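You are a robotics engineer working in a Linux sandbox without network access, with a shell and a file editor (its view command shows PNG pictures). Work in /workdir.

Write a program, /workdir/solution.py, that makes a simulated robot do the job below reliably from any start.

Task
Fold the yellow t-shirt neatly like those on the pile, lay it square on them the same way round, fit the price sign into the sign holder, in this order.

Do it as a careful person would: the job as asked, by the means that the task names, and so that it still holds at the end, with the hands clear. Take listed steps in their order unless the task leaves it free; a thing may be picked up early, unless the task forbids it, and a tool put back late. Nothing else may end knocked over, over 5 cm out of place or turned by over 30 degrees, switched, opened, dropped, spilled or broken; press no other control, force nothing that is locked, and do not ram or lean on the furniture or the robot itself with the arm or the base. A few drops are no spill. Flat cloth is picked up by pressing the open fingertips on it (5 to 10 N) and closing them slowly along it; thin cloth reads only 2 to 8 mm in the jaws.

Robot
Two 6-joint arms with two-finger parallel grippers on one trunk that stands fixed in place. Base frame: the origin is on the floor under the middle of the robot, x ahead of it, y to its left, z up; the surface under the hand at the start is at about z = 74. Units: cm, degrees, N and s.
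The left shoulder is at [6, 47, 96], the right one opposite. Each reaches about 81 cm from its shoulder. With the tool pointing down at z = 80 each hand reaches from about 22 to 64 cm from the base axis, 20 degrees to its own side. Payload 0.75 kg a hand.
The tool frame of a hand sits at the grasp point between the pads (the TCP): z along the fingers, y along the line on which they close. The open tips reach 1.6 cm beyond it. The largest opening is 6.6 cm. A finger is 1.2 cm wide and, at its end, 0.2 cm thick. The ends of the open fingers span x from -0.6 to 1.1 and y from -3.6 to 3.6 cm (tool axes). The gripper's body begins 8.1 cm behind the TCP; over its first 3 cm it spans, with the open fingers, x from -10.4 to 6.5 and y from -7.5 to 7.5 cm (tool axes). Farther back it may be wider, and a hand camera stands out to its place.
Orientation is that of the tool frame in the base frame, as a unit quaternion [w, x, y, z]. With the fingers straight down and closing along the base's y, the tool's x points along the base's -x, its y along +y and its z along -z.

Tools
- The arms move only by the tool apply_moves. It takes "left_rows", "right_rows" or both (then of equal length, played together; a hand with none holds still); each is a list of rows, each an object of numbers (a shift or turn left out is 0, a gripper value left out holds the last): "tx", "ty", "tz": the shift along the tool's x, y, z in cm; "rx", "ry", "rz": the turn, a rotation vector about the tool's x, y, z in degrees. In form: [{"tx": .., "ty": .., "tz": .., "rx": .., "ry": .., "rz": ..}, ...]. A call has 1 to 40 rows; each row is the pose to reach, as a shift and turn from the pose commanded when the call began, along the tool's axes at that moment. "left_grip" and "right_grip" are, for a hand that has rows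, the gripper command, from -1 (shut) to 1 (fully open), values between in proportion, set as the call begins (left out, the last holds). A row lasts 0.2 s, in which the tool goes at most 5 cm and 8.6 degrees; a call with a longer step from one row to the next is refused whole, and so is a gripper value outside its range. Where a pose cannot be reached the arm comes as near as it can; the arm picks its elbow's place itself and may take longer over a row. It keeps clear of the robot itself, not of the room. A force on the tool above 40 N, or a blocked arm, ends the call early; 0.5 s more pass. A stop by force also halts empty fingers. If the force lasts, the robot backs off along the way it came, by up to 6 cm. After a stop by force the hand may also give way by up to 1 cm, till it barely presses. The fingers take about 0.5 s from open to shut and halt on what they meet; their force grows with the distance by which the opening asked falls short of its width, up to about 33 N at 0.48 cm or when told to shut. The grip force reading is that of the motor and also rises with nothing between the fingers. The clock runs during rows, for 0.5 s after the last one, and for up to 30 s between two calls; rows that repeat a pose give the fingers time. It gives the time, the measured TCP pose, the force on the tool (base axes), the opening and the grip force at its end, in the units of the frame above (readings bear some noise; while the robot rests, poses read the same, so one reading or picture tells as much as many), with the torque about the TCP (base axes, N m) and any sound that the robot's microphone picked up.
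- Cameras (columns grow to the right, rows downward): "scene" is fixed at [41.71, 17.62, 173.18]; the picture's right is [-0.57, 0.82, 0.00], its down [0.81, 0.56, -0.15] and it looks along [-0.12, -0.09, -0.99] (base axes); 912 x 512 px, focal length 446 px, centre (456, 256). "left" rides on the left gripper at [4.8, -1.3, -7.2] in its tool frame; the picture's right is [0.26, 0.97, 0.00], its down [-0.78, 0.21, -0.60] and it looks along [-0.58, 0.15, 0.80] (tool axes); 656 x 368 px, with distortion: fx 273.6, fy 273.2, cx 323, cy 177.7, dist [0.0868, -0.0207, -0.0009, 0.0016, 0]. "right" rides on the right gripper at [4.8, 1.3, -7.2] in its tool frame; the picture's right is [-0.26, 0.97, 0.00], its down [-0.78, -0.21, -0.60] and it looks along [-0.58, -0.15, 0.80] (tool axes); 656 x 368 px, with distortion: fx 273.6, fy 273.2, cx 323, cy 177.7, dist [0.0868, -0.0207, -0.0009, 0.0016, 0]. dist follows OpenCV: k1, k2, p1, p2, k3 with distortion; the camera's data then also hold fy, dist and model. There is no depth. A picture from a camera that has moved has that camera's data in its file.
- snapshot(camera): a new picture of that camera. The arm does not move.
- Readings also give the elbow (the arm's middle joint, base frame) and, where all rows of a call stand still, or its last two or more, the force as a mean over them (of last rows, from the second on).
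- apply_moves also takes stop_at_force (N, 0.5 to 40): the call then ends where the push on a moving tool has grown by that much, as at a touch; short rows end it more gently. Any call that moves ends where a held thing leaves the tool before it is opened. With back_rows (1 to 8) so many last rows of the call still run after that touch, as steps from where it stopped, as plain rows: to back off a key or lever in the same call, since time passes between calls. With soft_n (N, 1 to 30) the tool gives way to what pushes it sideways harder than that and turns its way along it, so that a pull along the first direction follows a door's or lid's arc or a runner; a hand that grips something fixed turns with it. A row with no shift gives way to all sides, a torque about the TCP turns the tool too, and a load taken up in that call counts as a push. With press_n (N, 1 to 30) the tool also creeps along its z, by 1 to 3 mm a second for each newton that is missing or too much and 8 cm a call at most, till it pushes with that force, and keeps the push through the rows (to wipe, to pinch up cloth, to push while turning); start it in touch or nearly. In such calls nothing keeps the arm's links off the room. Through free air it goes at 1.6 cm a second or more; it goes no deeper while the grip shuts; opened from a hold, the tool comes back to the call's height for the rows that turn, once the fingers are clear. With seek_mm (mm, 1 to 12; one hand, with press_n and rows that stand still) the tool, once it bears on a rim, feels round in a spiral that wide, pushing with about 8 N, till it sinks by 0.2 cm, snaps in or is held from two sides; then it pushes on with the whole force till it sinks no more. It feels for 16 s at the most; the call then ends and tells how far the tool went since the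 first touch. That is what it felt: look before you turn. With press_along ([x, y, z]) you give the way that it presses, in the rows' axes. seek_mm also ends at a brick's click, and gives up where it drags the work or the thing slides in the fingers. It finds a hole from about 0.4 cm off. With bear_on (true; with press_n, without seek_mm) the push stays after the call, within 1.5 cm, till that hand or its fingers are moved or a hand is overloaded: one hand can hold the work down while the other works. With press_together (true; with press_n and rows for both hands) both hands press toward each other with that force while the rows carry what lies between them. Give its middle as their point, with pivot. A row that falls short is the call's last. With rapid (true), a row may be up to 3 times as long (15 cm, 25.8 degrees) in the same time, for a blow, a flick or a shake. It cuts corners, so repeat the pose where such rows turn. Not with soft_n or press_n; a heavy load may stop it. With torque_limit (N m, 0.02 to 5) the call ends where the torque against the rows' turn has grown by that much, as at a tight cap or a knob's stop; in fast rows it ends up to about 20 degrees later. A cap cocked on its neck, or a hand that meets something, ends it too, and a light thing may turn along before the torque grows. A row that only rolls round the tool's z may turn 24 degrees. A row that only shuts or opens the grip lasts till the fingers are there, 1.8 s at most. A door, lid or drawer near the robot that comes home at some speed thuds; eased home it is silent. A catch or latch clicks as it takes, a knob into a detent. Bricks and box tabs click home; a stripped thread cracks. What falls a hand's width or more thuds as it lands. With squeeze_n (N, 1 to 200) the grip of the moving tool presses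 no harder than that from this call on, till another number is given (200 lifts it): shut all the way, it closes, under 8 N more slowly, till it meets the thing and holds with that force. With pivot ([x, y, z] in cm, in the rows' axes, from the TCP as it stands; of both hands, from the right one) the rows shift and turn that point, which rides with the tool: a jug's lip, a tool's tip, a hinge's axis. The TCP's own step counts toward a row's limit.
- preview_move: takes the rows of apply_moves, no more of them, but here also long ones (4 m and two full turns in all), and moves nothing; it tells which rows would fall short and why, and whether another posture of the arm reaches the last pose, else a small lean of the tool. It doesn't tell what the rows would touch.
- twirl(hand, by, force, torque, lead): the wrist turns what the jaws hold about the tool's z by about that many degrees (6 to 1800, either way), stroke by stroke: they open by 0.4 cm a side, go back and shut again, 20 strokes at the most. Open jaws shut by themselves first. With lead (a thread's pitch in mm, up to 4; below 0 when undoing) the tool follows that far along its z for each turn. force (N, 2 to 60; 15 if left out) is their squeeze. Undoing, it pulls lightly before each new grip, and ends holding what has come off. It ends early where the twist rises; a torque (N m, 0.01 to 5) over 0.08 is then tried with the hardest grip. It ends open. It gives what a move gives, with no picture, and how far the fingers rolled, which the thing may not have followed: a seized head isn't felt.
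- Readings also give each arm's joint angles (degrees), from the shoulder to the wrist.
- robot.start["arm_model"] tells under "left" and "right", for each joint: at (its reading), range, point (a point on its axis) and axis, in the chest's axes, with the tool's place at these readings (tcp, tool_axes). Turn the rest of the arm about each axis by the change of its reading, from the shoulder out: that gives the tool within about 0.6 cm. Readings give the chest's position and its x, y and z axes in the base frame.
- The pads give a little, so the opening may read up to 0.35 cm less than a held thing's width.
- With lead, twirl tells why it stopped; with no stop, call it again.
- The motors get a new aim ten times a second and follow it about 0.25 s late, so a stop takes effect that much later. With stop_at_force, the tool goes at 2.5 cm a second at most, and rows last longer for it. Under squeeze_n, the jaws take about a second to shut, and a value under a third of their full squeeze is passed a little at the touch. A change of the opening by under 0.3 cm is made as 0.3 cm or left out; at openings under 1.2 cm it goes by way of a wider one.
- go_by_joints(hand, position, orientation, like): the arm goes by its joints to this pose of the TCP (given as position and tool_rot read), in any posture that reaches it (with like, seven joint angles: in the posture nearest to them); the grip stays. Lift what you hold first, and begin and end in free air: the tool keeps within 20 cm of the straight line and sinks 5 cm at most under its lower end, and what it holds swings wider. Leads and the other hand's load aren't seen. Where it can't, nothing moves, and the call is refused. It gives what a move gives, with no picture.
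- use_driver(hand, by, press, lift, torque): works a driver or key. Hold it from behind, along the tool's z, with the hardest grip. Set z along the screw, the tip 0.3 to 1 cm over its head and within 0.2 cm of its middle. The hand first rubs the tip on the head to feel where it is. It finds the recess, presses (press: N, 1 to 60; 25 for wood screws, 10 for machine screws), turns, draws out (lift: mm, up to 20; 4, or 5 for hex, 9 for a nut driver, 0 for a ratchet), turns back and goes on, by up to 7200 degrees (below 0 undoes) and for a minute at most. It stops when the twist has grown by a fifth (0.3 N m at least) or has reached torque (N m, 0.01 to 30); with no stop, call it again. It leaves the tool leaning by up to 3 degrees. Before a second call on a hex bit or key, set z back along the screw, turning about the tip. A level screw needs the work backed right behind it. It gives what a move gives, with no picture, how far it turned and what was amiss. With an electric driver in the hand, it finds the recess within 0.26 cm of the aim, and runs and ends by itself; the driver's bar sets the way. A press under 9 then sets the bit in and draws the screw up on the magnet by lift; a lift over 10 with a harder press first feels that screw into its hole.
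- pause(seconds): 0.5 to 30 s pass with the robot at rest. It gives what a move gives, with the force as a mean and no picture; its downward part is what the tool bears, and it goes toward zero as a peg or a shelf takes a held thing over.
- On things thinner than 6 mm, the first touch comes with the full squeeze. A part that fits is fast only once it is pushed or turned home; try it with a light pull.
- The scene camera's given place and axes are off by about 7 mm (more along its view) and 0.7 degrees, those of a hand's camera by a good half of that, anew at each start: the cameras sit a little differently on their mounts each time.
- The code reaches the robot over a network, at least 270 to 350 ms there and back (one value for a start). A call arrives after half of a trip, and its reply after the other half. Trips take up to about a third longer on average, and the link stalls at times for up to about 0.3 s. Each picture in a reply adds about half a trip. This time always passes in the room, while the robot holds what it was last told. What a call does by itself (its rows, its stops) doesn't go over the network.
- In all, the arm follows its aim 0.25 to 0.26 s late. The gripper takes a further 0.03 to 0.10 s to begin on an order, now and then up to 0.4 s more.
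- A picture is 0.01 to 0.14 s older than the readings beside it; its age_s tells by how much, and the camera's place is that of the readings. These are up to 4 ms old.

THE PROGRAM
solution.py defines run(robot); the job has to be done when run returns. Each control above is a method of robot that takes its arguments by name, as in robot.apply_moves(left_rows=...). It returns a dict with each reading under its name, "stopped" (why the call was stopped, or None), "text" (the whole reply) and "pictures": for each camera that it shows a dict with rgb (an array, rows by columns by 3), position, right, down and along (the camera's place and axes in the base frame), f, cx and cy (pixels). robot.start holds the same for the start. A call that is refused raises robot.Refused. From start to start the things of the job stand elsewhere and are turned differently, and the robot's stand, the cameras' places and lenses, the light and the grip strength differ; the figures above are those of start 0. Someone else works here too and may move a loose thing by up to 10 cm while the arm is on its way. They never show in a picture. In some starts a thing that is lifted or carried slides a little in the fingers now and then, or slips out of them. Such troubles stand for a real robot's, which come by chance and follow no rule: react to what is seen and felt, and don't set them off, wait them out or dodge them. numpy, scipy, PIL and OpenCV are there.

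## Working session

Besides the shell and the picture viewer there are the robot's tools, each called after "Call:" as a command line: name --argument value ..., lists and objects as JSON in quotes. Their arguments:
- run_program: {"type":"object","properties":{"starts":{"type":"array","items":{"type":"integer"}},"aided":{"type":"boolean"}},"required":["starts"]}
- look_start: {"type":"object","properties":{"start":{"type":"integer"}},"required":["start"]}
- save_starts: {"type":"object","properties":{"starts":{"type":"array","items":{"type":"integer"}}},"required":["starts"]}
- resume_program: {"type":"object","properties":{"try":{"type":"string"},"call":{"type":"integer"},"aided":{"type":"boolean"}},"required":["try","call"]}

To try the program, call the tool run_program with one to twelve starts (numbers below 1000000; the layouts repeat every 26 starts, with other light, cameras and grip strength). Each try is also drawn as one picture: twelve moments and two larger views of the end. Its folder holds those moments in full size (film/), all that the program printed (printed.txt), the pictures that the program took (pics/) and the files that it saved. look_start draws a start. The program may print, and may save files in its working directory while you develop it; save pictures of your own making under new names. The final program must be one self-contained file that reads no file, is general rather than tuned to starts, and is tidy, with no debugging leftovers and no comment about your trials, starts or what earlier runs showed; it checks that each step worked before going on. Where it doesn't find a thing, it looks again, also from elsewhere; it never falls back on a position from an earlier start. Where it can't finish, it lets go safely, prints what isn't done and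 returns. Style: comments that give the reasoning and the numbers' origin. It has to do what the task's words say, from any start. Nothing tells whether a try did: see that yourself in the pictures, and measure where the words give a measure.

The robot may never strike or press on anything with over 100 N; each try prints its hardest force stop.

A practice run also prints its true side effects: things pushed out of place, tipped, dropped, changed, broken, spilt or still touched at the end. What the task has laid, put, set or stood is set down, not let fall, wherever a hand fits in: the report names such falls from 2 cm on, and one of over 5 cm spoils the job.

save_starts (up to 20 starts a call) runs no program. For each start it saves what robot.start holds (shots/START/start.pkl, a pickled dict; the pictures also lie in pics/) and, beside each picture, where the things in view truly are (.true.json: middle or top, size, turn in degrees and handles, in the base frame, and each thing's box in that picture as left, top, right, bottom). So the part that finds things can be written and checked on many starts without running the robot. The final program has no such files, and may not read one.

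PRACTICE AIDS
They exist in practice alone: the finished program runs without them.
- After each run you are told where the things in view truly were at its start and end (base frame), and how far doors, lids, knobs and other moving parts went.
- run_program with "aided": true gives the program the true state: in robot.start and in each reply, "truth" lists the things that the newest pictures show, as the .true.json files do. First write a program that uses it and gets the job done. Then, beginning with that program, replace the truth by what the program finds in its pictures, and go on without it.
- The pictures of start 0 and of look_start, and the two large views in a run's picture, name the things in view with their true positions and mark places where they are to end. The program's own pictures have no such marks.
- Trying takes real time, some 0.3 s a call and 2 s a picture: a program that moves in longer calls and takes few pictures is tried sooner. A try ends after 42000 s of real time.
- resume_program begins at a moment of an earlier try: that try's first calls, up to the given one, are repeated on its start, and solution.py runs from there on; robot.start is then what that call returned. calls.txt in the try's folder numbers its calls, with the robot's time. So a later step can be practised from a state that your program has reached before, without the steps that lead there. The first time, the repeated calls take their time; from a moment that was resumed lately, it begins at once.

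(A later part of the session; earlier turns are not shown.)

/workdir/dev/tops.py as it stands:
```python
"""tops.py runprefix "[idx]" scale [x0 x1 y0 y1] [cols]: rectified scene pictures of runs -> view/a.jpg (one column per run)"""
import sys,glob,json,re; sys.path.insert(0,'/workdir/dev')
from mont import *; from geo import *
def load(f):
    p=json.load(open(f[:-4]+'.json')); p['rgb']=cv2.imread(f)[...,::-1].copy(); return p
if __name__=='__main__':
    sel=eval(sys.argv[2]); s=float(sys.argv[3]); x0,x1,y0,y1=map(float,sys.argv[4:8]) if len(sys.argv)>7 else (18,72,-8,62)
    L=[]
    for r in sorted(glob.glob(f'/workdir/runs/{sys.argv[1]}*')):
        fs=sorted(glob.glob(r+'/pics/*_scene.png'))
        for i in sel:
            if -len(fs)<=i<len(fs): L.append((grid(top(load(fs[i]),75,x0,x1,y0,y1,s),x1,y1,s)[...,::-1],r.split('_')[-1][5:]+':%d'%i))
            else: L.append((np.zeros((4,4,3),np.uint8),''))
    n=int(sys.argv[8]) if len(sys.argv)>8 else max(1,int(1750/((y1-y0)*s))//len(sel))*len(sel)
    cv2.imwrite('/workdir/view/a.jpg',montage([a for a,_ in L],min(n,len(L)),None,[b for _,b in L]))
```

```bash
cd /workdir; cat src/p3.py
```

```text
# ---------------------------------------------------------------- pictures

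class Camera:
    """The camera of a picture, shifted and turned from where the picture says it is."""

    def __init__(self, picture, shift=np.zeros(3), turn=Rot.identity()):
        self.position = np.array(picture["position"], float) + shift
        self.axes = turn.apply([picture["right"], picture["down"], picture["along"]])
        self.focal = vec(picture["f"], picture.get("fy", picture["f"]))
        self.centre = vec(picture["cx"], picture["cy"])
        self.dist = picture.get("dist")

    def project(self, points):
        own = (points - self.position) @ self.axes.T
        xy = own[..., :2] / np.maximum(own[..., 2:], 1e-3)
        if self.dist is not None:
            k1, k2, p1, p2, k3 = self.dist
            x, y = xy[..., 0], xy[..., 1]
            r2 = np.minimum(x * x + y * y, 3.0)       # the model folds back beyond the picture
            radial = 1 + k1 * r2 + k2 * r2 ** 2 + k3 * r2 ** 3
            xy = np.stack([x * radial + 2 * p1 * x * y + p2 * (r2 + 2 * x * x),
                           y * radial + p1 * (r2 + 2 * y * y) + 2 * p2 * x * y], -1)
        return xy * self.focal + self.centre


class View(Camera):
    """A picture, sorted into the colours of the job."""

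    def __init__(self, picture, shift=np.zeros(3), turn=Rot.identity()):
        super().__init__(picture, shift, turn)
        # Colour ratios are taken relative to the green table's, which cancels the camera's
        # colour cast and most of the shadows.
        rgb = cv2.GaussianBlur(picture["rgb"].astype(np.float32), (0, 0), 0.7)
        r, g, b = np.moveaxis(np.log(rgb + 4), -1, 0)
        ratios = np.stack([r - g, b - g, g], -1)
        greenish = (r - g < -0.1) & (b - g < -0.05) & (rgb[..., 1] > 50)
        table_colour = np.median(ratios[greenish], axis=0) if greenish.mean() > 0.02 else vec(-0.19, -0.25, 4.8)
        red, blue, light = np.moveaxis(ratios - table_colour, -1, 0).astype(np.float32)
        # Clusters as (red, blue): table (0, 0), cloth (0.4, -0.4), holder (0.7, -0.05), sign and
        # robot (0.3, 0.2), the print's mountain (0.1, 0.6) and sun (1.05, -0.15).
        neutral = ramp(blue + 0.5 * red, 0.08, 0.26) * ramp(red, 0.60, 0.45) * ramp(blue - red, 0.45, 0.30)
        self.maps = {
            "table": ramp(red, 0.26, 0.10) * ramp(red, -0.26, -0.16) * ramp(blue, 0.20, 0.10),
            "cloth": ramp(red, 0.12, 0.30) * ramp(blue + 1.3 * np.maximum(red - 0.42, 0), -0.05, -0.25),
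            "holder": ramp(red, 0.25, 0.55) * ramp(blue, -0.32, -0.20) * ramp(light, -0.15, -0.35),
            "grey": neutral * ramp(light, 0.25, 0.05),
            "sign": ramp(red, 0.06, 0.24) * ramp(red, 0.60, 0.45) * ramp(blue, -0.15, -0.02) * ramp(light, -0.1, -0.4),
            "mountain": ramp(blue, 0.35, 0.50) * ramp(light, -1.0, -0.8),
            "sun": ramp(red, 0.75, 0.90) * ramp(light, -0.65, -0.50),
            "light": light,
        }

    def sample(self, colour, points):
        """How much the picture shows of a colour at these points; NaN where they are out of view."""
        uv = self.project(points)
        return ndimage.map_coordinates(self.maps[colour], [uv[..., 1], uv[..., 0]], order=1, cval=np.nan)

    def sees(self, points):
        return ~np.isnan(self.sample("table", points))


class Chart:
    """A grid over the ground that the arms can reach, to see pictures as from straight above."""
    STEP = 0.25
    POINTS = np.stack(np.meshgrid(np.arange(15, 95, STEP), np.arange(-50, 75, STEP), 0.0, indexing="ij"), -1)[:, :, 0]

    @classmethod
    def of(cls, view, colour, z):
        return view.sample(colour, cls.POINTS + UP * z)

    @classmethod
    def cells(cls, points):
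        cells = np.round((points - cls.POINTS[0, 0])[..., :2] / cls.STEP).astype(np.int32)
        return np.clip(cells, 0, np.array(cls.POINTS.shape[:2], np.int32) - 1)

    @classmethod
    def read(cls, chart, points):
        return chart[tuple(np.moveaxis(cls.cells(points), -1, 0))]

    @classmethod
    def blobs(cls, mask, least):
        """The connected parts of at least that area (cm2), each as its points, largest first."""
        labels, count = ndimage.label(mask)
        sizes = np.bincount(labels.ravel(), minlength=count + 1) * cls.STEP ** 2
        return [cls.POINTS[labels == k] for k in np.argsort(-sizes) if k and sizes[k] >= least]


class Outline:
    """The edge of an upright prism, to be matched against the edge of a colour in a picture.

    corners run counter-clockwise in the thing's own frame. A side that faces the camera ends in
    the picture at the thing's foot, any other at its top.
    """

    def __init__(self, colour, corners, foot, top, closed=True, spacing=0.5):
        corners = np.array(corners, float)
        points, normals = [], []
        for a, b in list(zip(corners, np.roll(corners, -1, 0)))[:None if closed else -1]:
            count = max(1, round(np.linalg.norm(b - a) / spacing))
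            points += [[*(a + (b - a) * (i + 0.5) / count), 0] for i in range(count)]
            normals += [unit(vec(b[1] - a[1], a[0] - b[0], 0))] * count
        self.colour, self.foot, self.top = colour, foot, top
        self.corners, self.points, self.normals = np.pad(corners, ((0, 0), (0, 1))), np.array(points), np.array(normals)

    def edge(self, view, place):
        """Points along the edge as the camera sees it, and the outward directions there."""
        points = place.to_base(self.points)
        normals = place.to_base(self.normals) - place.origin
        points[:, 2] = np.where(np.sum((view.position - points) * normals, -1) > 0, self.foot, self.top)
        return points, normals

    def contrast(self, view, place, band):
        """Per edge point, the colour's share just inside minus just outside; NaN if unseen."""
        points, normals = self.edge(view, place)
        steps = np.array([-1, -0.6, -0.2, 0.2, 0.6, 1])[:, None, None] * band
        shares = view.sample(self.colour, points + normals * steps)
        return shares[:3].mean(0) - shares[3:].mean(0)

    def match(self, view, place, band):
        """The share of the edge that is in view, and its mean contrast there."""
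        contrast = self.contrast(view, place, band)
        seen = ~np.isnan(contrast)
        return seen.mean(), contrast[seen].mean() if seen.any() else 0.0


class Block(Outline):
    """The outline of a small box, whose upright edges are a large part of what is seen."""

    def edge(self, view, place):
        rays = np.vstack([place.to_base(self.corners + UP * z) for z in (self.foot, self.top)]) - view.position
        level = view.position + rays * (self.top - view.position[2]) / rays[:, 2:]
        hull = level[cv2.convexHull(level[:, :2].astype(np.float32), returnPoints=False).ravel()]
        sides = np.roll(hull, -1, 0) - hull
        lengths = np.linalg.norm(sides, axis=1)
        along = (np.arange(len(self.points)) + 0.5) / len(self.points) * lengths.sum()
        side = np.searchsorted(np.cumsum(lengths), along)
        ahead = sides[side] / lengths[side, None]
        return hull[side] + ahead * (along - (np.cumsum(lengths) - lengths)[side])[:, None], np.cross(ahead, UP)


def descend(cost, start, steps):
    start = np.array(start, float)
    simplex = np.vstack([start, start + np.diag(steps)])
    return minimize(cost, start, method="Nelder-Mead",
                    options={"initial_simplex": simplex, "xatol": 0.01, "fatol": 0.01})


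def fit(view, outlines, guesses, bands):
    """The place, near one of the guesses, where the outlines match best; bands narrow in turn."""
    def cost(x, band):
        return -sum(np.nansum(outline.contrast(view, Place(x, x[2]), band)) for outline in outlines)

    size = np.linalg.norm(outlines[0].points, axis=1).mean()
    found = sorted(([*guess.origin[:2], guess.heading] for guess in guesses), key=lambda x: cost(x, bands[0]))[:4]
    for band in bands:
        fits = [descend(lambda x: cost(x, band), x, [band, band, np.degrees(band / size)]) for x in found]
        found = [min(fits, key=lambda result: result.fun).x]
    return Place(found[0], found[0][2])


def box(long, wide):
    return [(-long / 2, -wide / 2), (long / 2, -wide / 2), (long / 2, wide / 2), (-long / 2, wide / 2)]


def mirrored(right_half):
    return right_half + [(ahead, -left) for ahead, left in right_half[::-1]]


def print_outlines(neck, z):
    """The sun and the blue mountain on the chest, for a shirt with its neck points that far ahead."""
    sun = [(neck - 12 + 1.5 * np.cos(a), -2.35 + 1.5 * np.sin(a)) for a in np.arange(12) * np.pi / 6]
    mountain = [(neck - 17.2, 0.3), (neck - 15.3, -0.6), (neck - 13, 1.0), (neck - 13, 2.4), (neck - 17.2, 5.2)]
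    return [Outline("sun", sun, z, z), Outline("mountain", mountain, z, z)]


# A folded shirt from above, about the middle of its box, collar ahead.
FOLDED = mirrored([(-11, -4), (-10.3, -8.4), (0, -8.9), (8.8, -9), (9.6, -6.9), (11, -5.1), (9.9, -2)])
PILE_LOOK = [Outline("cloth", FOLDED, TABLE + 1, PILE_TOP - 0.3), *print_outlines(11, PILE_TOP)]
STACK_LOOK = [Outline("cloth", FOLDED, TABLE + 1, STACK_TOP - 1.5), *print_outlines(11, STACK_TOP)]
# The spread shirt's lower half, about the middle of its hem.
FLAT_LOOK = [Outline("cloth", [(20, 15.5), (0, 15.5), (0, -15.5), (20, -15.5)], TABLE, TABLE + 0.4, closed=False)]
# The shirt doubled across, about the middle of that fold: the fold; the shoulders and the print.
NECK = 21.5
FOLD_LOOK = [Outline("cloth", [(6, 15.5), (0, 15.5), (0, -15.5), (6, -15.5)], TABLE, TABLE + 1, closed=False)]
CHEST_LOOK = [Outline("cloth", mirrored([(NECK - 4.5, -15), (NECK - 2.2, -8), (NECK, -5), (NECK - 1, -2)]),
                      TABLE, TABLE + 0.7, closed=False), *print_outlines(NECK, TABLE + 1)]
HOLDER_LOOK = [Block("holder", box(HOLDER_LONG, HOLDER_WIDE), TABLE + 0.5, HOLDER_TOP, spacing=0.25)]
# The lower half of the standing sign mirrors the table's green.
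SIGN_LOOK = [Block("sign", box(SIGN_WIDE, SIGN_THICK), TABLE + SIGN_HIGH / 2, TABLE + SIGN_HIGH, spacing=0.2)]
FALLEN_SIGN_LOOK = [Block("sign", box(SIGN_WIDE, SIGN_HIGH), TABLE + SIGN_THICK / 2, TABLE + SIGN_THICK, spacing=0.3)]


def fingertip_offset(view, empty, tip, along):
    """Where a picture shows the shut fingers' tip, less where it is read; None if it is hidden.

    The fingers are the grey wedge that the picture without hands doesn't show.
    """
    ray = tip - view.position
    place = Place(tip, heading_of(along - ray * along[2] / ray[2]))
    steps = np.arange(-6, 6, 0.1)
    own = np.stack(np.meshgrid(steps, steps, tip[2], indexing="ij"), -1)[:, :, 0]
    points = place.to_base(own)
    labels, count = ndimage.label(ndimage.binary_opening(view.sample("grey", points) - empty.sample("grey", points) > 0.4))
    if not count:
        return None
    wedge = own[labels == np.bincount(labels.ravel())[1:].argmax() + 1]
    back = wedge[:, 0].max() - wedge[:, 0]
    end = wedge[back < 0.25].mean(0)
    # The wedge widens by 0.9 cm for each cm; the gripper's body, if it hides the tip, is blunt.
    widths = [np.ptp(wedge[back < depth, 1]) for depth in (0.55, 1.55)]
    if widths[0] > 1.3 or not 0.8 < widths[1] < 3 or not view.sees(place(end[0] + 1, end[1], tip[2])[None])[0]:
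        return None
    return place(end[0] + 0.3, end[1]) - place.origin


def fit_errors(picture, sightings):
    """The errors of the scene camera (shift, turn) and of both arms, from sightings of fingertips.

    A sighting is (hand, pose as read, the tip's pixel). An arm's waist and forearm are read
    wrongly by angles that cancel at the tip when the tool points down, 64 cm from the waist's
    axis and 20 cm from the forearm's; with a straight wrist the tip is up to 3 cm off.
    """
    def misfit(x):
        camera = Camera(picture, x[:3], Rot.from_rotvec(x[3:6], degrees=True))
        errors = dict(zip(HANDS, x[6:].reshape(2, 4)))
        terms = [x[:6] / vec(0.6, 0.6, 1.0, 0.6, 0.6, 0.6)]
        for waist, roll, dx, dy in errors.values():
            terms.append([waist / 1.3, (roll + 3.2 * waist) / 0.6, dx / 0.3, dy / 0.3])
        for hand, read, pixel in sightings:
            point, turn = true_pose(hand, read, errors[hand])
            tip = point + TIP * turn.apply(UP)
            off = (camera.project(tip) - pixel) / camera.focal * (camera.position - tip)[2] / 0.15
            terms.append(off / (1 + off @ off / 9) ** 0.25)       # a stray sighting counts less
        return np.concatenate(terms)

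    x = least_squares(misfit, np.zeros(14)).x
    return (x[:3], Rot.from_rotvec(x[3:6], degrees=True)), dict(zip(HANDS, x[6:].reshape(2, 4)))


# ---------------------------------------------------------------- finding things

def table_top(view, z=TABLE):
    """The part of the chart at height z that has the table behind it."""
    green = Chart.blobs(Chart.of(view, "table", z) > 0.5, 30)
    mask = np.zeros(Chart.POINTS.shape[:2], np.uint8)
    if green:
        cells = Chart.cells(np.vstack([part for part in green if len(part) > len(green[0]) / 8]))
        cv2.fillConvexPoly(mask, cv2.convexHull(cells[:, ::-1].copy()), 1)
    return mask > 0


def best_small_thing(view, looks, blobs, band):
    """Fit each look to each blob. Gives the place and look that stand out best, or None."""
    found = []
    for blob in blobs:
        for look in looks:
            place = fit(view, look, [Place(blob.mean(0), heading) for heading in range(0, 180, 15)], (2 * band, band))
            seen, contrast = look[0].match(view, place, 2 * band)
            points, normals = look[0].edge(view, place)
            on_table = np.nanmean(view.sample("table", points + normals)) if seen else 0
            if seen > 0.7 and contrast > 0.48 and on_table > 0.4:
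                found.append((contrast + 0.3 * on_table, place, look))
    return max(found, key=lambda option: option[0])[1:] if found else None


def find_holder(view):
    brown = ndimage.binary_opening(Chart.of(view, "holder", HOLDER_TOP) > 0.5) & table_top(view, HOLDER_TOP)
    brown &= distance("right", Chart.POINTS) < 85
    blobs = [blob for blob in Chart.blobs(brown, 8) if len(blob) * Chart.STEP ** 2 < 70]
    found = best_small_thing(view, [HOLDER_LOOK], blobs, 0.4)
    return found and Place(found[0].origin, nearest_turn(found[0].heading, 90))


def find_sign(view, holder):
    """The sign's place and whether it stands; None if it isn't seen."""
    dark = (Chart.of(view, "sign", TABLE + 4) > 0.5) & ndimage.binary_erosion(table_top(view, TABLE + 4), iterations=2)
    dark &= (holder.outside(Chart.POINTS, HOLDER_LONG, HOLDER_WIDE) > 0) & (distance("right", Chart.POINTS) < 85)
    blobs = [blob for blob in Chart.blobs(ndimage.binary_opening(dark), 2.5) if len(blob) * Chart.STEP ** 2 < 45]
    found = best_small_thing(view, [SIGN_LOOK, FALLEN_SIGN_LOOK], blobs, 0.35)
    return found and (found[0], found[1] is SIGN_LOOK)


def find_pile(view, near=None, look=PILE_LOOK):
    """The pile's place, collar ahead: anywhere, or within 12 cm of where it was."""
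    cloth = ndimage.binary_fill_holes(Chart.of(view, "cloth", PILE_TOP) > 0.5)
    spots = Chart.POINTS[::8, ::8][ndimage.binary_dilation(cloth, iterations=16)[::8, ::8]]
    headings = range(-180, 180, 12) if near is None else near.heading + np.arange(-36, 37, 12)
    suns = [blob.mean(0) for blob in Chart.blobs(Chart.of(view, "sun", PILE_TOP) > 0.5, 2) if len(blob) < 300]
    guesses = [Place(sun + way(heading) + 2.35 * way(heading + 90), heading) for sun in suns for heading in headings]
    guesses += [Place(spot, heading) for spot in spots for heading in headings if abs(wrap(heading)) < 50]
    guesses = [guess for guess in guesses if near is None or np.linalg.norm(guess.origin - near.origin) < 12]
    if not guesses:
        return None
    place = fit(view, look, guesses, (2, 1, 0.5))
    seen, contrast = look[0].match(view, place, 1)
    return place if seen > 0.3 and contrast > 0.4 else None


def around(place, spread, turn):
    """Places within that many cm and degrees of a place."""
    steps = np.arange(-spread, spread + 0.1, 2)
    return [Place(place(ahead, left), place.heading + angle)
            for ahead in steps for left in steps for angle in np.arange(-turn, turn + 0.1, 6)]


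def loose_cloth(view, pile):
    """The points of the table that the loose shirt covers in the picture, or None."""
    cloth = ndimage.binary_opening(ndimage.binary_fill_holes(Chart.of(view, "cloth", TABLE) > 0.5), iterations=2)
    hidden = np.zeros(cloth.shape, np.uint8)
    corners = np.pad(box(PILE_LONG + 2, PILE_WIDE + 2), ((0, 0), (0, 1)))
    rays = np.vstack([pile.to_base(corners + UP * z) for z in (TABLE, PILE_TOP)]) - view.position
    shadow = view.position + rays * (TABLE - view.position[2]) / rays[:, 2:]
    cv2.fillConvexPoly(hidden, cv2.convexHull(Chart.cells(shadow)[:, ::-1].copy()), 1)
    blobs = Chart.blobs(cloth & (hidden == 0) & table_top(view), 25)
    return blobs[0] if blobs else None


def sleeve_ends(cloth, skew=0.0):
    """The right and the left sleeve's end: the two points of the cloth that lie farthest apart.

    With a skew, the right one is the outermost in a direction turned by that angle.
    """
    hull = cloth[cv2.convexHull(cloth[:, :2].astype(np.float32), returnPoints=False).ravel()]
    gaps = np.linalg.norm(hull[:, None] - hull, axis=-1)
    right, left = sorted(hull[list(np.unravel_index(gaps.argmax(), gaps.shape))], key=lambda end: end[1])
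    return hull[(hull @ way(heading_of(right - left) + skew)).argmax()], left


def whole_in_view(view, cloth):
    return all(view.sees(cloth + way(heading) * 1.5 + UP * TABLE).all() for heading in (0, 90, 180, 270))


def blob_near(view, colour, z, point, radius):
    """The largest patch of a colour whose middle is near a point, or None."""
    blobs = Chart.blobs(Chart.of(view, colour, z) > 0.5, 2)
    return next((blob for blob in blobs if np.linalg.norm(blob.mean(0) - at(point, 0)) < radius), None)


def find_flat(view, guess):
    """The middle of the line for the cross fold, if the shirt lies spread out about there."""
    hem = fit(view, FLAT_LOOK, around(Place(guess(-HALF), guess.heading), 8, 18), (2, 1, 0.5))
    seen, contrast = FLAT_LOOK[0].match(view, hem, 1)
    mountain = blob_near(view, "mountain", TABLE + 1, hem(27, 2.5), 7)
    covered = np.nanmean(view.sample("table", hem.to_base(combinations((8, 16, 24, 27), range(-10, 11, 5), [TABLE]))) < 0.5)
    log('FLAT', guess, hem, seen, contrast, covered, None if mountain is None else np.percentile(hem.to_own(mountain)[:, :2], [5, 50], axis=0).ravel())  #DEV
    if seen < 0.5 or contrast < 0.5 or covered < 0.9:
        return None
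    # The mountain's foot is 25.5 cm from the hem, unless the hem is tucked under. The shoulders,
    # which were not held up, may lie flopped over it.
    tucked = 0.0 if mountain is None else 25.5 - np.percentile(hem.to_own(mountain)[:, 0], 5)
    return Place(hem(HALF - tucked * (tucked > 1.5)), hem.heading)


def find_doubled(view, guess):
    """The middles of the fold and of the neck, if the shirt lies neatly doubled about there."""
    rough = around(fit(view, FOLD_LOOK + CHEST_LOOK, around(guess, 6, 12), (2,)), 2, 0)
    fold, chest = fit(view, FOLD_LOOK, rough, (1, 0.5)), fit(view, CHEST_LOOK, rough, (1, 0.5))
    neck = Place(chest(NECK), chest.heading)
    length, aside, _ = fold.to_own(neck.origin)
    matches = [FOLD_LOOK[0].match(view, fold, 1), CHEST_LOOK[0].match(view, chest, 1)]
    log('DOUBLED', guess, fold, length, aside, neck.heading - fold.heading, np.ravel(matches))  #DEV
    good = all(seen > 0.5 and contrast > 0.3 for seen, contrast in matches) and 19 < length < 25.5 and abs(aside) < 4.5
    return (fold, neck) if good else None
```

```bash
cd /workdir; cat src/p4.py src/p6.py
```

```text
# ---------------------------------------------------------------- planning

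def other(hand):
    return HANDS[1 - HANDS.index(hand)]


def offsets(heading, aheads, lefts):
    """Offsets in a thing's frame as an array that can be added to many origins at once."""
    points = [way(heading) * ahead + way(heading + 90) * left for ahead in aheads for left in lefts]
    return np.reshape(points, (len(points), -1, 3))


def rotated(points, headings):
    return way(headings) * points[..., :1] + way(headings + 90) * points[..., 1:2]


def follow(pile, contacts, shifts, inertia):
    """The pile's origins and headings at five stages, as a point of it is moved by each shift.

    Moved off its middle it swings round; inertia (cm2) tells how little, as measured.
    """
    headings, stages = np.full(len(shifts), pile.heading), []
    for share in np.linspace(0.2, 1, 5):
        levers = rotated(contacts, headings)
        headings = headings + np.degrees(np.cross(levers, shifts / 5)[:, 2] / (inertia + np.sum(levers ** 2, 1)))
        stages.append((pile.to_base(contacts) + shifts * share - rotated(contacts, headings), headings))
    return stages


class Stroke(NamedTuple):
    """A straight move of one hand that takes the pile along, to that place."""
    hand: str
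    start: np.ndarray
    shift: np.ndarray
    heading: float
    pile: Place


class Room:
    """The table and what stands on it: tells where the shirt can be laid and pinched."""
    GRID = np.stack(np.meshgrid(np.arange(20.0, 72), np.arange(-25.0, 52), 0.0, indexing="ij"), -1).reshape(-1, 3)

    def __init__(self, view, holder, sign, pile):
        self.holder, (self.sign, self.sign_stands), self.pile = holder, sign, pile
        table = table_top(view)
        self.edge = Chart.POINTS[table][:, 0].min()
        self.unseen = ~view.sees(Chart.POINTS + UP * TABLE)
        self.off_table = ~table & ~self.unseen
        cloth = ndimage.binary_dilation(ndimage.binary_fill_holes(Chart.of(view, "cloth", TABLE) > 0.5), iterations=8)
        clutter = table & ~cloth & (Chart.of(view, "table", TABLE) < 0.3) & (self.to_pile(Chart.POINTS) > 2)
        clutter &= (self.to_holder(Chart.POINTS) > 3) & (self.to_sign(Chart.POINTS) > 4)
        clutter = ndimage.binary_opening(clutter, iterations=5)
        self.gaps = ndimage.distance_transform_edt(~clutter) * Chart.STEP if clutter.any() else np.full(table.shape, 99.0)

    def with_things(self, **places):
        room = copy.copy(self)
        vars(room).update(places)
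        return room

    def to_pile(self, points):
        return self.pile.outside(points, PILE_LONG, PILE_WIDE)

    def to_holder(self, points):
        return self.holder.outside(points, HOLDER_LONG, HOLDER_WIDE)

    def to_sign(self, points):
        return np.linalg.norm((points - self.sign.origin)[..., :2], axis=-1) - SIGN_WIDE / 2

    def to_clutter(self, points):
        return Chart.read(self.gaps, points)

    def height(self, points, margin=0.0):
        """The top of whatever is at these points, or within the margin of them."""
        return np.select([self.to_clutter(points) <= margin, self.to_sign(points) < margin,
                          self.to_pile(points) < margin, self.to_holder(points) < margin],
                         [TABLE + 10, TABLE + SIGN_HIGH, PILE_TOP, HOLDER_TOP], TABLE)

    def pinch_room(self, hand, points):
        """The room to spare (cm) for a pinch at these points; below 0 there is none."""
        surface = np.where(self.to_pile(points) < 0, PILE_TOP, TABLE)
        out = distance(hand, points)
        back = (SHOULDER[hand] - points) * vec(1, 1, 0) / out[..., None]
        best = -9.0
        for tilt in (0, 20, 30, 40, 47):
            sin, cos = np.sin(np.radians(tilt)), np.cos(np.radians(tilt))
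            z = surface + TIP * cos + 0.5 * sin
            spare = reach(z, tilt) + TIP * sin - out - 1.3
            for behind in (8.1, 11.1):            # the gripper's body, 6.5 cm deep, must clear things
                under = points + back * ((behind + TIP) * sin + 6.5 * cos)
                spare = np.where(z + behind * cos - 6.5 * sin < self.height(under, 2.5) + 1, -9, spare)
            best = np.maximum(best, spare)
        return np.minimum.reduce([best, np.abs(self.to_pile(points)) - 3.5, self.to_holder(points) - 4.5,
                                  self.to_sign(points) - 8, self.to_clutter(points) - 6,
                                  points[..., 0] - self.edge - 3, out - 24])

    def heap_place(self):
        """Where the heap's right sleeve should be pinched, with the heap to the left of it."""
        body = self.GRID + offsets(0, (-7, 7), (7, 14, 21))
        spare = np.minimum.reduce([self.pinch_room("right", self.GRID), self.pinch_room("left", self.GRID + way(80) * 21),
                                   self.to_pile(self.GRID) - 3.5, self.to_pile(body).min(0),
                                   self.to_holder(body).min(0), body[..., 0].min(0) - self.edge])
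        cost = np.linalg.norm(self.GRID - vec(self.edge + 12, 14, 0), axis=1) - 5 * np.minimum(spare, 3)
        return self.GRID[(cost + 30 * Chart.read(self.unseen, body).mean(0)).argmin()]

    def flat_place(self):
        """The cost of the best place for the spread shirt, and that place: the middle of its hem."""
        right_room = np.minimum(self.pinch_room("right", self.GRID), self.to_pile(self.GRID) - 3.5)
        seams, right_room, options = self.GRID[right_room > -2], right_room[right_room > -2], []
        for heading in range(-75, 21, 5):
            u, v = way(heading), way(heading + 90)
            hem = seams + v * SEAM - u * HALF
            body = hem + offsets(heading, (0, 7, 14, 22), (-16, -8, 0, 8, 16))
            overhang = self.edge - body[..., 0].min(0)
            spare = np.minimum.reduce([
                right_room, self.pinch_room("left", seams + 2 * SEAM * v), self.to_pile(body).min(0) - 1,
                self.to_holder(body).min(0) - 1, 8 - overhang, hem[:, 0] - self.edge - 3, body[..., 0].min(0) - 22,
                self.to_clutter(hem + offsets(heading, (0, 16, 32), (-20, 0, 20))).min(0) - 2,
                self.to_sign(hem + offsets(heading, (22, 31), (-SLEEVE, -10, 0))).min(0) - 8,
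                reach(108) - 1 - distance("right", hem - 3 * u - SLEEVE * v),
                reach(82) - distance("left", hem + 30 * u + SLEEVE * v)])
            cost = (-3 * np.minimum(spare, 2.5) - 10 * np.minimum(spare, 0) + 0.5 * np.maximum(overhang, 0)
                    + 6 * Chart.read(self.unseen, body).mean(0) + abs(heading) / 30)
            options.append((cost.min(), heading, Place(hem[cost.argmin()], heading)))
        return min(options)[::2]

    def doubled_place(self, far):
        """Likewise for the doubled shirt, the middle of its fold, if that hand takes the shoulder."""
        near_room = self.pinch_room(other(far), self.GRID)
        nears, near_room, options = self.GRID[near_room > 0], near_room[near_room > 0], []
        for heading in range(-85, 46, 5):
            u, v = way(heading), way(heading + 90)
            fold = nears + v * CREASE - u * NEAR_PINCH
            shoulder = fold - v * CREASE + u * FAR_PINCH
            body = fold + np.vstack([offsets(heading, (0, 22), (-15, -8, 0, 8, 15)),
                                     offsets(heading, (7, 14), (-22, -15, -8, 0, 8, 15, 22))])
            swept = np.vstack([body, fold + offsets(heading, (TRAIL + 2,), (-20, -10, 0, 10, 20))])
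            spares = [near_room, self.pinch_room(far, shoulder), self.to_sign(swept).min(0) - 4,
                      self.to_clutter(swept).min(0) - 2]
            for hand, side in zip(HANDS, (1, -1)):
                seam = fold + v * SEAM * side + u
                spares += [reach(self.height(seam, 3) + 5) - distance(hand, seam), distance(hand, seam) - 20,
                           reach(108) - distance(hand, seam + u * TRAIL), seam[:, 0] - self.edge + 1,
                           self.to_sign(seam) - 10]
            spare = np.minimum.reduce(spares)
            cost = (-3 * np.minimum(spare, 2) - 10 * np.minimum(spare, 0) + 8 * (self.to_pile(body) < 0).mean(0)
                    + 2 * (self.to_holder(body).min(0) < 2) + 12 * (body[..., 0] < self.edge).mean(0)
                    + 6 * Chart.read(self.unseen, body).mean(0) + abs(heading - self.pile.heading) / 40
                    + 1.5 * (self.to_pile(shoulder) < 0) + 3 * (self.to_pile(nears) < 0))
            options.append((cost.min(), heading, Place(fold[cost.argmin()], heading)))
        return min(options)[::2]

    @staticmethod
    def lay_cost(origins, headings, far):
        """How ill the hands would reach a pile at these places, that hand at the collar's end."""
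        spares = []
        for hand, along in ((far, FAR_PINCH), (other(far), NEAR_PINCH)):
            for left, longest in ((-CREASE, reach(83, 55)), (11, reach(97.5)), (-5, reach(116))):
                spares.append(longest - distance(hand, origins + rotated(vec(along - PILE_LONG / 2, left), headings)))
        # An arm that comes along the crease is in the other hand's way.
        crossing = np.abs(bearing(far, origins + rotated(vec(6, -CREASE), headings)) - headings)
        spare = np.minimum.reduce(spares)
        return (np.maximum(1.5 - spare, 0) + 6 * np.maximum(-spare, 0)
                + np.maximum((25 if far == "right" else 38) - crossing, 0) ** 2 / 25)

    def keeps_clear(self, stages):
        """Whether the pile passes these stages without meeting anything or leaving the table."""
        def gaps(origins, headings):
            rim = origins + np.vstack([offsets(headings, np.linspace(-11.4, 11.4, 9), (-9.4, 9.4)),
                                       offsets(headings, (-11.4, 11.4), np.linspace(-7, 7, 7))])
            return np.minimum.reduce([self.to_holder(rim), self.to_sign(rim) - 2, self.to_clutter(rim) - 1]).min(0)

        least = min(0.6, gaps(self.pile.origin, self.pile.heading)[0])
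        origins, headings = stages[-1]
        on_table = ~Chart.read(self.off_table, origins + offsets(headings, (-8, 8), (-6, 6))).any(0)
        return on_table & np.all([gaps(*stage) >= least for stage in stages], 0)

    def push_home(self, home):
        """The push on a side of the pile that brings it nearest to its home, or None.

        The fingers slide along a side with little friction, so pushes are square to it and short.
        """
        normals, asides, lengths = combinations((0, -90, 90), np.arange(-6, 6.1, 1), range(2, 8)).T
        inward, levers = self.pile.heading + normals, way(normals + 90) * asides[:, None]
        starts = self.pile.to_base(levers - way(normals) * vec(PILE_LONG, PILE_WIDE, 0) / 2)
        shifts = way(inward) * lengths[:, None]
        stages = follow(self.pile, levers, shifts, 75)
        origins, headings = stages[-1]
        misses = np.hypot(np.linalg.norm(origins - home.origin, axis=1), wrap(headings - home.heading) / 6)
        free, options = self.keeps_clear(stages), []
        for hand in HANDS:
            # The gripper's body clears the packet if it points at the side to within 35 degrees.
            tool = inward + np.clip(wrap(bearing(hand, starts) - inward), -35, 35)
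            behind = starts - way(tool) * vec(3, 7, 12)[:, None, None]
            good = free & (distance(hand, starts + shifts - 15 * way(tool)) < 57.5) & (np.abs(wrap(tool - bearing(hand, starts))) < 45)
            good &= (self.to_holder(behind[0]) > 1.5) & (self.to_sign(behind).min(0) > 6) & (self.to_clutter(behind).min(0) > 7)
            cost = np.where(good, misses + np.abs(asides) / 10, np.inf)
            k = cost.argmin()
            options.append((cost[k], Stroke(hand, starts[k], shifts[k], tool[k], Place(origins[k], headings[k]))))
        cost, stroke = min(options, key=lambda option: option[0])
        return stroke if cost < np.hypot(*home.gap(self.pile) / vec(1, 6)) - 0.3 else None

    def return_cost(self, home):
        """Grows with the number of pushes that take the pile home from here."""
        room = self
        for count in range(5):
            if home.near(room.pile, *MAY_STAY):
                return 1.2 * count
            stroke = room.push_home(home)
            if stroke is None:
                break
            room = room.with_things(pile=stroke.pile)
        return 30

    def plan(self, home):
        """The cost of the best plan, its hand for the collar's end, and its drag of the pile or None."""
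        table = combinations(range(-6, 7, 3), (-5, -2.5, 0, 2.5, 5), [0], np.arange(-15, 5, 1.5), np.arange(-15, 25, 1.5), [0])
        contacts, shifts = table[:, :3], table[:, 3:]
        stages, starts = follow(self.pile, contacts, shifts, 144), self.pile.to_base(contacts)
        origins, headings = stages[-1]
        outs = np.array([np.maximum(distance(hand, starts), distance(hand, starts + shifts)) for hand in HANDS])
        away = np.maximum(np.linalg.norm(origins - home.origin, axis=1) / MAY_STAY[0], np.abs(wrap(headings - home.heading)) / MAY_STAY[1])
        effort = (2 + 0.2 * np.linalg.norm(shifts, axis=1) + 0.15 * np.linalg.norm(contacts, axis=1) + 1.5 * (away > 0.85)
                  + 2 * np.maximum(outs.min(0) - 72, 0) + 99 * ~self.keeps_clear(stages))
        plans = []
        for far in HANDS:
            options = [(self.lay_cost(self.pile.origin, self.pile.heading, far), None)]
            costs = effort + self.lay_cost(origins, headings, far)
            for _ in range(4):
                k = costs.argmin()
                hand = HANDS[outs[:, k].argmin()]
                options.append((costs[k], Stroke(hand, starts[k], shifts[k], bearing(hand, starts[k]), Place(origins[k], headings[k]))))
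                costs[np.linalg.norm(origins - origins[k], axis=1) < 3.5] = np.inf
            plans += [(cost, far, stroke) for cost, stroke in options]
        rated = []
        for cost, far, stroke in sorted(plans, key=lambda plan: plan[0])[:7]:
            room = self.with_things(pile=stroke.pile) if stroke else self
            rated.append((cost + room.flat_place()[0] + room.doubled_place(far)[0] + room.return_cost(home), far, stroke))
        return min(rated, key=lambda plan: plan[0])

    def sign_aside(self):
        """A place for the sign that is out of the way: at the table's edge, to the holder's right."""
        return Place(vec(self.edge + 4.5, self.holder.origin[1] - 12, 0), self.holder.heading)

    # ------------------------------------------------------------ the sign

    def sign_grip(self, place):
        """The tool's turn for a sign at that place: in its plane, tipped just enough for the holder."""
        holder = self.room.holder
        tilt = next((tilt for tilt in range(0, 45, 5) if posture("right", holder(0, 0, 85), aim(holder.heading, tilt))[0] > 1), 45)
        return aim(nearest_turn(place.heading, holder.heading), tilt)

    def close_view(self, place):
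        """The right hand's view of a place, from where its open fingers frame it."""
        turn = self.sign_grip(place)
        point = at(place.origin, 84.5) + 2 * unit(at(turn.apply([1, 0, 0]), 0))
        if np.linalg.norm(self.arms.pose("right")[0] - point) > 25:
            self.arms.go("right", leaned("right", at(point, 95), turn))
        self.arms.go("right", leaned("right", point + UP * 3, turn), jaws=6.6)
        self.arms.settle("right", (point, turn), tries=1, step=2, hold=1)
        return self.hand_view("right")

    def refine(self, look, place):
        """A small thing's place as seen from close by, to a millimetre or two; None if it isn't there."""
        view = self.close_view(place)
        guesses = [Place(place(ahead, left), place.heading) for ahead in np.arange(-2, 2.1) for left in np.arange(-2, 2.1, 0.5)]
        found = fit(view, look, guesses, (0.6, 0.3, 0.15))
        seen, contrast = look[0].match(view, found, 0.3)
        log('REFINE', place, found, seen, contrast)  #DEV
        return found if seen > 0.5 and contrast > 0.4 else None

    def pick_sign(self):
        """Take the standing sign by its top. Gives its place, and its foot and turn in the tool's frame."""
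        arms, room = self.arms, self.room
        for count in range(6):
            sign = self.refine(SIGN_LOOK, room.sign) if room.sign_stands else None
            if sign is not None:
                turn = self.sign_grip(sign)
                arms.settle("right", (sign(0, 0, 81.5), turn), tries=1, step=2, jaws=4)
                arms.go("right", (arms.aimed["right"][0] - UP * 3.1, turn), step=1.5)
                for _ in range(2):
                    arms.go("right", (arms.aimed["right"][0] + 0.8 * (sign(0, 0, 78.4) - arms.pose("right")[0]), turn), hold=1)
                arms.set_jaws({"right": 0})
                if self.holds_sign():
                    point, turn = arms.pose("right")
                    upright = aim(heading_of(turn.apply([0, 1, 0])) - 90)
                    foot = sign(0, 0, TABLE) - point
                    foot -= upright.apply([0, 1, 0]) * (foot @ upright.apply([0, 1, 0]))     # the jaws centre it
                    return sign, turn.inv().apply(foot), turn.inv() * upright
                self.release(["right"], 5)
            self.find_sign_again()
        raise Trouble("the sign cannot be picked up")

    def holds_sign(self):
        return 0.7 < self.arms.opening("right") < 1.6

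    def find_sign_again(self):
        room = self.room
        room.sign, room.sign_stands = self.find("sign", lambda view: find_sign(view, room.holder),
                                                room.sign.origin, room.holder(-10), room.holder(10))

    def sign_pose(self, place, z, grip, lean=Rot.identity()):
        """The tool's pose that puts the held sign's foot at that place and height."""
        foot, upright = grip
        turn = lean * aim(nearest_turn(place.heading, self.room.holder.heading)) * upright.inv()
        return at(place.origin, z) - turn.apply(foot), turn

    def raise_sign(self):
        """Lift the sign just clear of the holder, so that it can't fall far."""
        point, turn = self.arms.aimed["right"]
        self.arms.go("right", (point + UP * 4.5, turn), step=2.5)

    def set_sign_down(self, place, grip):
        arms = self.arms
        arms.go("right", self.sign_pose(place, HOLDER_TOP + 2, grip), step=3)
        arms.settle("right", self.sign_pose(place, TABLE + 0.8, grip), tries=1, step=1.5)
        arms.play({"right": [arms.aimed["right"]] * 5}, **arms.pressing("right", 3))
        self.release(["right"], 5)

    def move_sign(self, place):
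        """Stand the sign at another place on the table."""
        for _ in range(3):
            _, *grip = self.pick_sign()
            self.raise_sign()
            self.set_sign_down(place, grip)
            self.room.sign = place
            self.find_sign_again()
            if np.linalg.norm(self.room.sign.origin - place.origin) < 4:
                return

    def insert_sign(self, slot, grip):
        """Lead the sign into the slot by one corner, which finds it from half a slot's width off.
        True if it has sunk to the slot's floor."""
        arms = self.arms

        def pose(ahead, left, z, lean):
            lean = Rot.from_rotvec(-lean * (10 * slot.left + 7 * slot.ahead), degrees=True)
            return self.sign_pose(Place(slot(ahead, left), slot.heading), z, grip, lean)

        arms.settle("right", pose(0.5, -0.6, HOLDER_TOP + 1.3, 1), tries=2, step=3)
        if not self.holds_sign():
            return False
        arms.play({"right": [arms.aimed["right"]] * 8}, **arms.pressing("right", 4))
        for ahead, left, lean in ((0.5, 0.7, 1), (-0.3, 0.4, 1), (0, 0, 0)):
            point, turn = pose(ahead, left, 0, lean)
            arms.go("right", (at(point, arms.aimed["right"][0][2]), turn), step=0.2, hold=4, **arms.pressing("right", 4))
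        arms.play({"right": [arms.aimed["right"]] * 5}, **arms.pressing("right", 8))
        point, turn = arms.pose("right")
        log('FOOT', point + turn.apply(grip[0]))  #DEV
        return self.holds_sign() and (point + turn.apply(grip[0]))[2] < (SLOT_FLOOR + HOLDER_TOP) / 2

    def fit_sign(self):
        room = self.room
        for _ in range(4):
            slot = self.refine(HOLDER_LOOK, room.holder) or room.holder
            sign, *grip = self.pick_sign()
            self.raise_sign()
            if self.insert_sign(slot, grip):
                self.release(["right"], 5)
                self.close_view(slot)  #DEV
                self.arms.park()
                return
            if self.holds_sign():
                self.raise_sign()
                self.set_sign_down(sign, grip)
            self.find_sign_again()
        raise Trouble("the sign does not go into its holder")
```

```bash
cd /workdir; cat src/dev.py dev/e20.py mk.sh dev/tag.py dev/dbl.py; ls runs | tail -15; ls runs/029_start24 runs/029_start24/film
```

```text
import time, pickle, sys
_F=open('log.txt','w'); _T0=time.time(); _N=[0]
def log(*a): print(*[np.round(x,2) if isinstance(x,(np.ndarray,float)) else x for x in a],file=_F,flush=True)
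Place.__repr__=lambda s:'(%.1f %.1f h%.1f)'%(s.origin[0],s.origin[1],s.heading)
def _note(s,hands):
    L=s.reply; f=sys._getframe(1)
    while isinstance(f.f_locals.get('self'),Arms) and f.f_code.co_name not in('park',): f=f.f_back
    extra=[l[:150] for l in L['text'].split('\n') if l and not l.startswith(('clock','left_','right_','chest','stops so far')) and 'joints allow' not in l]
    log(f"[{_N[0]} {f.f_code.co_name} t={L['clock']} w={time.time()-_T0:.0f}]",' | '.join(f"{h[0]} {np.round(L[h+'_position'],1)} e{np.round(s.lag(h),1)} F{np.round(L[h+'_ft_force']).astype(int)} o{L[h+'_opening']} g{L[h+'_grip_force']} q{np.round(L[h+'_joint angles'][3:]).astype(int)}" for h in hands),extra or '')
Arms.note=_note
_play=Arms.play
def play(self,rows,*a,**k):
    for h,p in rows.items():
        m=min(posture(h,*q)[0] for q in p)
        if m<0: log('   REACH',_N[0]+1,h,round(m,1))
    return _play(self,rows,*a,**k)
Arms.play=play
TRUTH={}
class Spy:
    def __init__(s,r): s.r=r; s.start=r.start; s.Refused=r.Refused; s.keep(r.start); s.saved=[]; s.last=r.start
    def keep(s,res):
        T={}
        for t in res.get('truth') or []: T.setdefault(t['name'],[]).append(t)
        TRUTH.update(T); return T
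    def __getattr__(s,k):
        def f(**a):
            res=getattr(s.r,k)(**a); _N[0]+=1
            if 'left_position' in res: s.last=res
            if k=='snapshot':
                T=s.keep(res); s.saved.append({'n':_N[0],'camera':a['camera'],'truth':T,**{q:v for q,v in s.last.items() if q not in('pictures','truth','text')}}); pickle.dump(s.saved,open('snaps.pkl','wb'))
                log('  snap',_N[0],a['camera'],*([('own',t['own_corners'],t['neck'],t['top_z']) for t in T.get('yellow t-shirt',[])] if a['camera']=='scene' else [(t['centre'],t['yaw'],t['tilt']) for t in T.get('price sign',[])]),*[(t['centre'][:2],t['yaw']+90) for t in T.get('folded yellow t-shirt',[])])
            return res
        return f
def run(robot):
    try: main(Spy(robot))
    except Exception as e:
        import traceback; log(traceback.format_exc()); print('EXC',repr(e)[:200])
def cheat(self,spots,cloth):
    t=TRUTH.get('yellow t-shirt')
    if not t: return spots
    o=np.array(t[0]['own_corners'])*vec(1,1,0); er,el=np.linalg.norm(spots['right']-o[2]),np.linalg.norm(spots['left']-o[3]); log('TIPS %.1f %.1f'%(er,el))
    if np.linalg.norm(cloth.mean(0)-at(t[0]['centre'],0))>8: return spots
    if er>3.5: spots=dict(spots,right=o[2]+unit(o[3]-o[2])); log('CHEAT right')
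    if el>3.5: spots=dict(spots,left=o[3]); log('CHEAT left')
    return spots
Job.cheat=cheat
def state(j,tag,P=None):
    v=next(j.views()); t=TRUTH['yellow t-shirt'][0]; log('STATE',tag,t)
    if P: log('   REL',P.to_own(np.array(t['own_corners']+[t['neck']]+t['corners']))[:,:2].ravel().round(1).tolist())
    return v
def main(robot):
    j=Job(robot); j.arms.park(); j.calibrate(); j.survey(); room=j.room
    cost,far,stroke=room.plan(j.home)
    if room.with_things(sign=room.sign_aside()).plan(j.home)[0]<cost-4:
        j.move_sign(room.sign_aside()); cost,far,stroke=room.plan(j.home)
    if stroke: j.place_heap(stroke.pile)
    far=j.bring_pile()
    try:
        hem=j.spread(); fold=j.double(hem,far); j.lay(fold,far)
        v=state(j,'laid',room.pile); log('STACK',room.pile,find_pile(v,room.pile,STACK_LOOK))
        j.return_pile(); log('END',room.pile,j.home)
    except Trouble as e:
        log('TROUBLE',e); print(e); j.arms.set_jaws(dict.fromkeys(HANDS,4))
    j.look_again() if 0 else None
    j.fit_sign()
#!/bin/sh
cd /workdir; cat src/p1.py src/p2.py src/p3.py src/p4.py src/p5.py src/p6.py src/dev.py dev/$1.py > solution.py
"""tag.py run "starts" "PATTERN@k;PATTERN@k+d" scale x0 x1 y0 y1 [cols] [z]: scene picture last taken before the k-th line matching PATTERN (d pictures later)"""
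import sys,glob,re; sys.path.insert(0,'/workdir/dev')
from tops import *
run=sys.argv[1]; s=float(sys.argv[4]); x0,x1,y0,y1=map(float,sys.argv[5:9]); L=[]; specs=sys.argv[3].split(';'); z=float(sys.argv[10]) if len(sys.argv)>10 else 75
for n in sys.argv[2].split():
    d=f'/workdir/runs/{run}_start{n}'; fs=sorted(glob.glob(d+'/pics/*_scene.png')); lines=open(d+'/log.txt').read().split('\n')
    cnt=np.cumsum([bool(re.match(r'  snap \d+ scene',l)) for l in lines]); off=len(fs)-1-cnt[-1]
    for sp in specs:
        pat,k=sp.split('@'); k,_,dd=k.partition(':'); hits=[i for i,l in enumerate(lines) if re.search(pat,l)] if pat else [len(lines)-1]
        try: i=cnt[hits[int(k)]]+off+int(dd or 0); L.append((grid(top(load(fs[i]),z,x0,x1,y0,y1,s),x1,y1,s)[...,::-1],n+':'+fs[i][-13:-10]))
        except IndexError: L.append((np.zeros((4,4,3),np.uint8),''))
cv2.imwrite('/workdir/view/a.jpg',montage([a for a,_ in L],int(sys.argv[9]) if len(sys.argv)>9 else len(specs),None,[b for _,b in L]))
"""dbl.py run: truth of the flat and doubled shirt in the found frames"""
from v4 import *; import re
def P(t): t=t.replace('h','').split(); return Place(vec(*map(float,t[:2])),float(t[2]))
for d in sorted(glob.glob(f'/workdir/runs/{sys.argv[1]}_*')):
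    L=open(d+'/log.txt').read().split('\n'); own=None; out=[]
    for l in L:
        m=re.match(r"  snap \d+ scene \('own', (\[\[.*?\]\]), (\[.*?\])",l)
        if m: own=np.array(eval(m[1])+[eval(m[2])])
        if re.match(r'(FLAT|DOUBLED) \(',l) and own is not None and not any(o.startswith(l[:4]) for o in out):
            g,f=[P(t) for t in re.findall(r'\(([^)]*)\)',l)[:2]]; o=f.to_own(own)[:,:2].round(1)
            out.append(f"{l[:4]} off {g.to_own(f.origin)[:2].round(1)} {f.heading-g.heading:.0f} hem {o[0]} {o[1]} neck {o[4]}"+(' len '+l.split(')')[2].split()[0] if l[0]=='D' else ''))
    print(d.split('start')[1],' | '.join(out))
028_start4
028_start5
028_start9
029_start1
029_start12
029_start14
029_start15
029_start16
029_start19
029_start2
029_start23
029_start24
029_start4
029_start5
029_start9
runs/029_start24:
calls.txt
film
film.png
log.txt
pics
printed.txt
snaps.pkl
solution.py

runs/029_start24/film:
00_0s.png
01_13s.png
02_28s.png
03_46s.png
04_60s.png
05_89s.png
06_110s.png
07_137s.png
08_165s.png
09_205s.png
10_252s.png
11_305s.png
```

```bash
cd /workdir; python3 dev/tag.py 029 "24 5 14 16" "^FLAT \(@0;^DOUBLED \(@0;^STATE laid@0:-1;^STATE laid@0" 4.5 20 82 -26 52
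```

```text
(no output)
```

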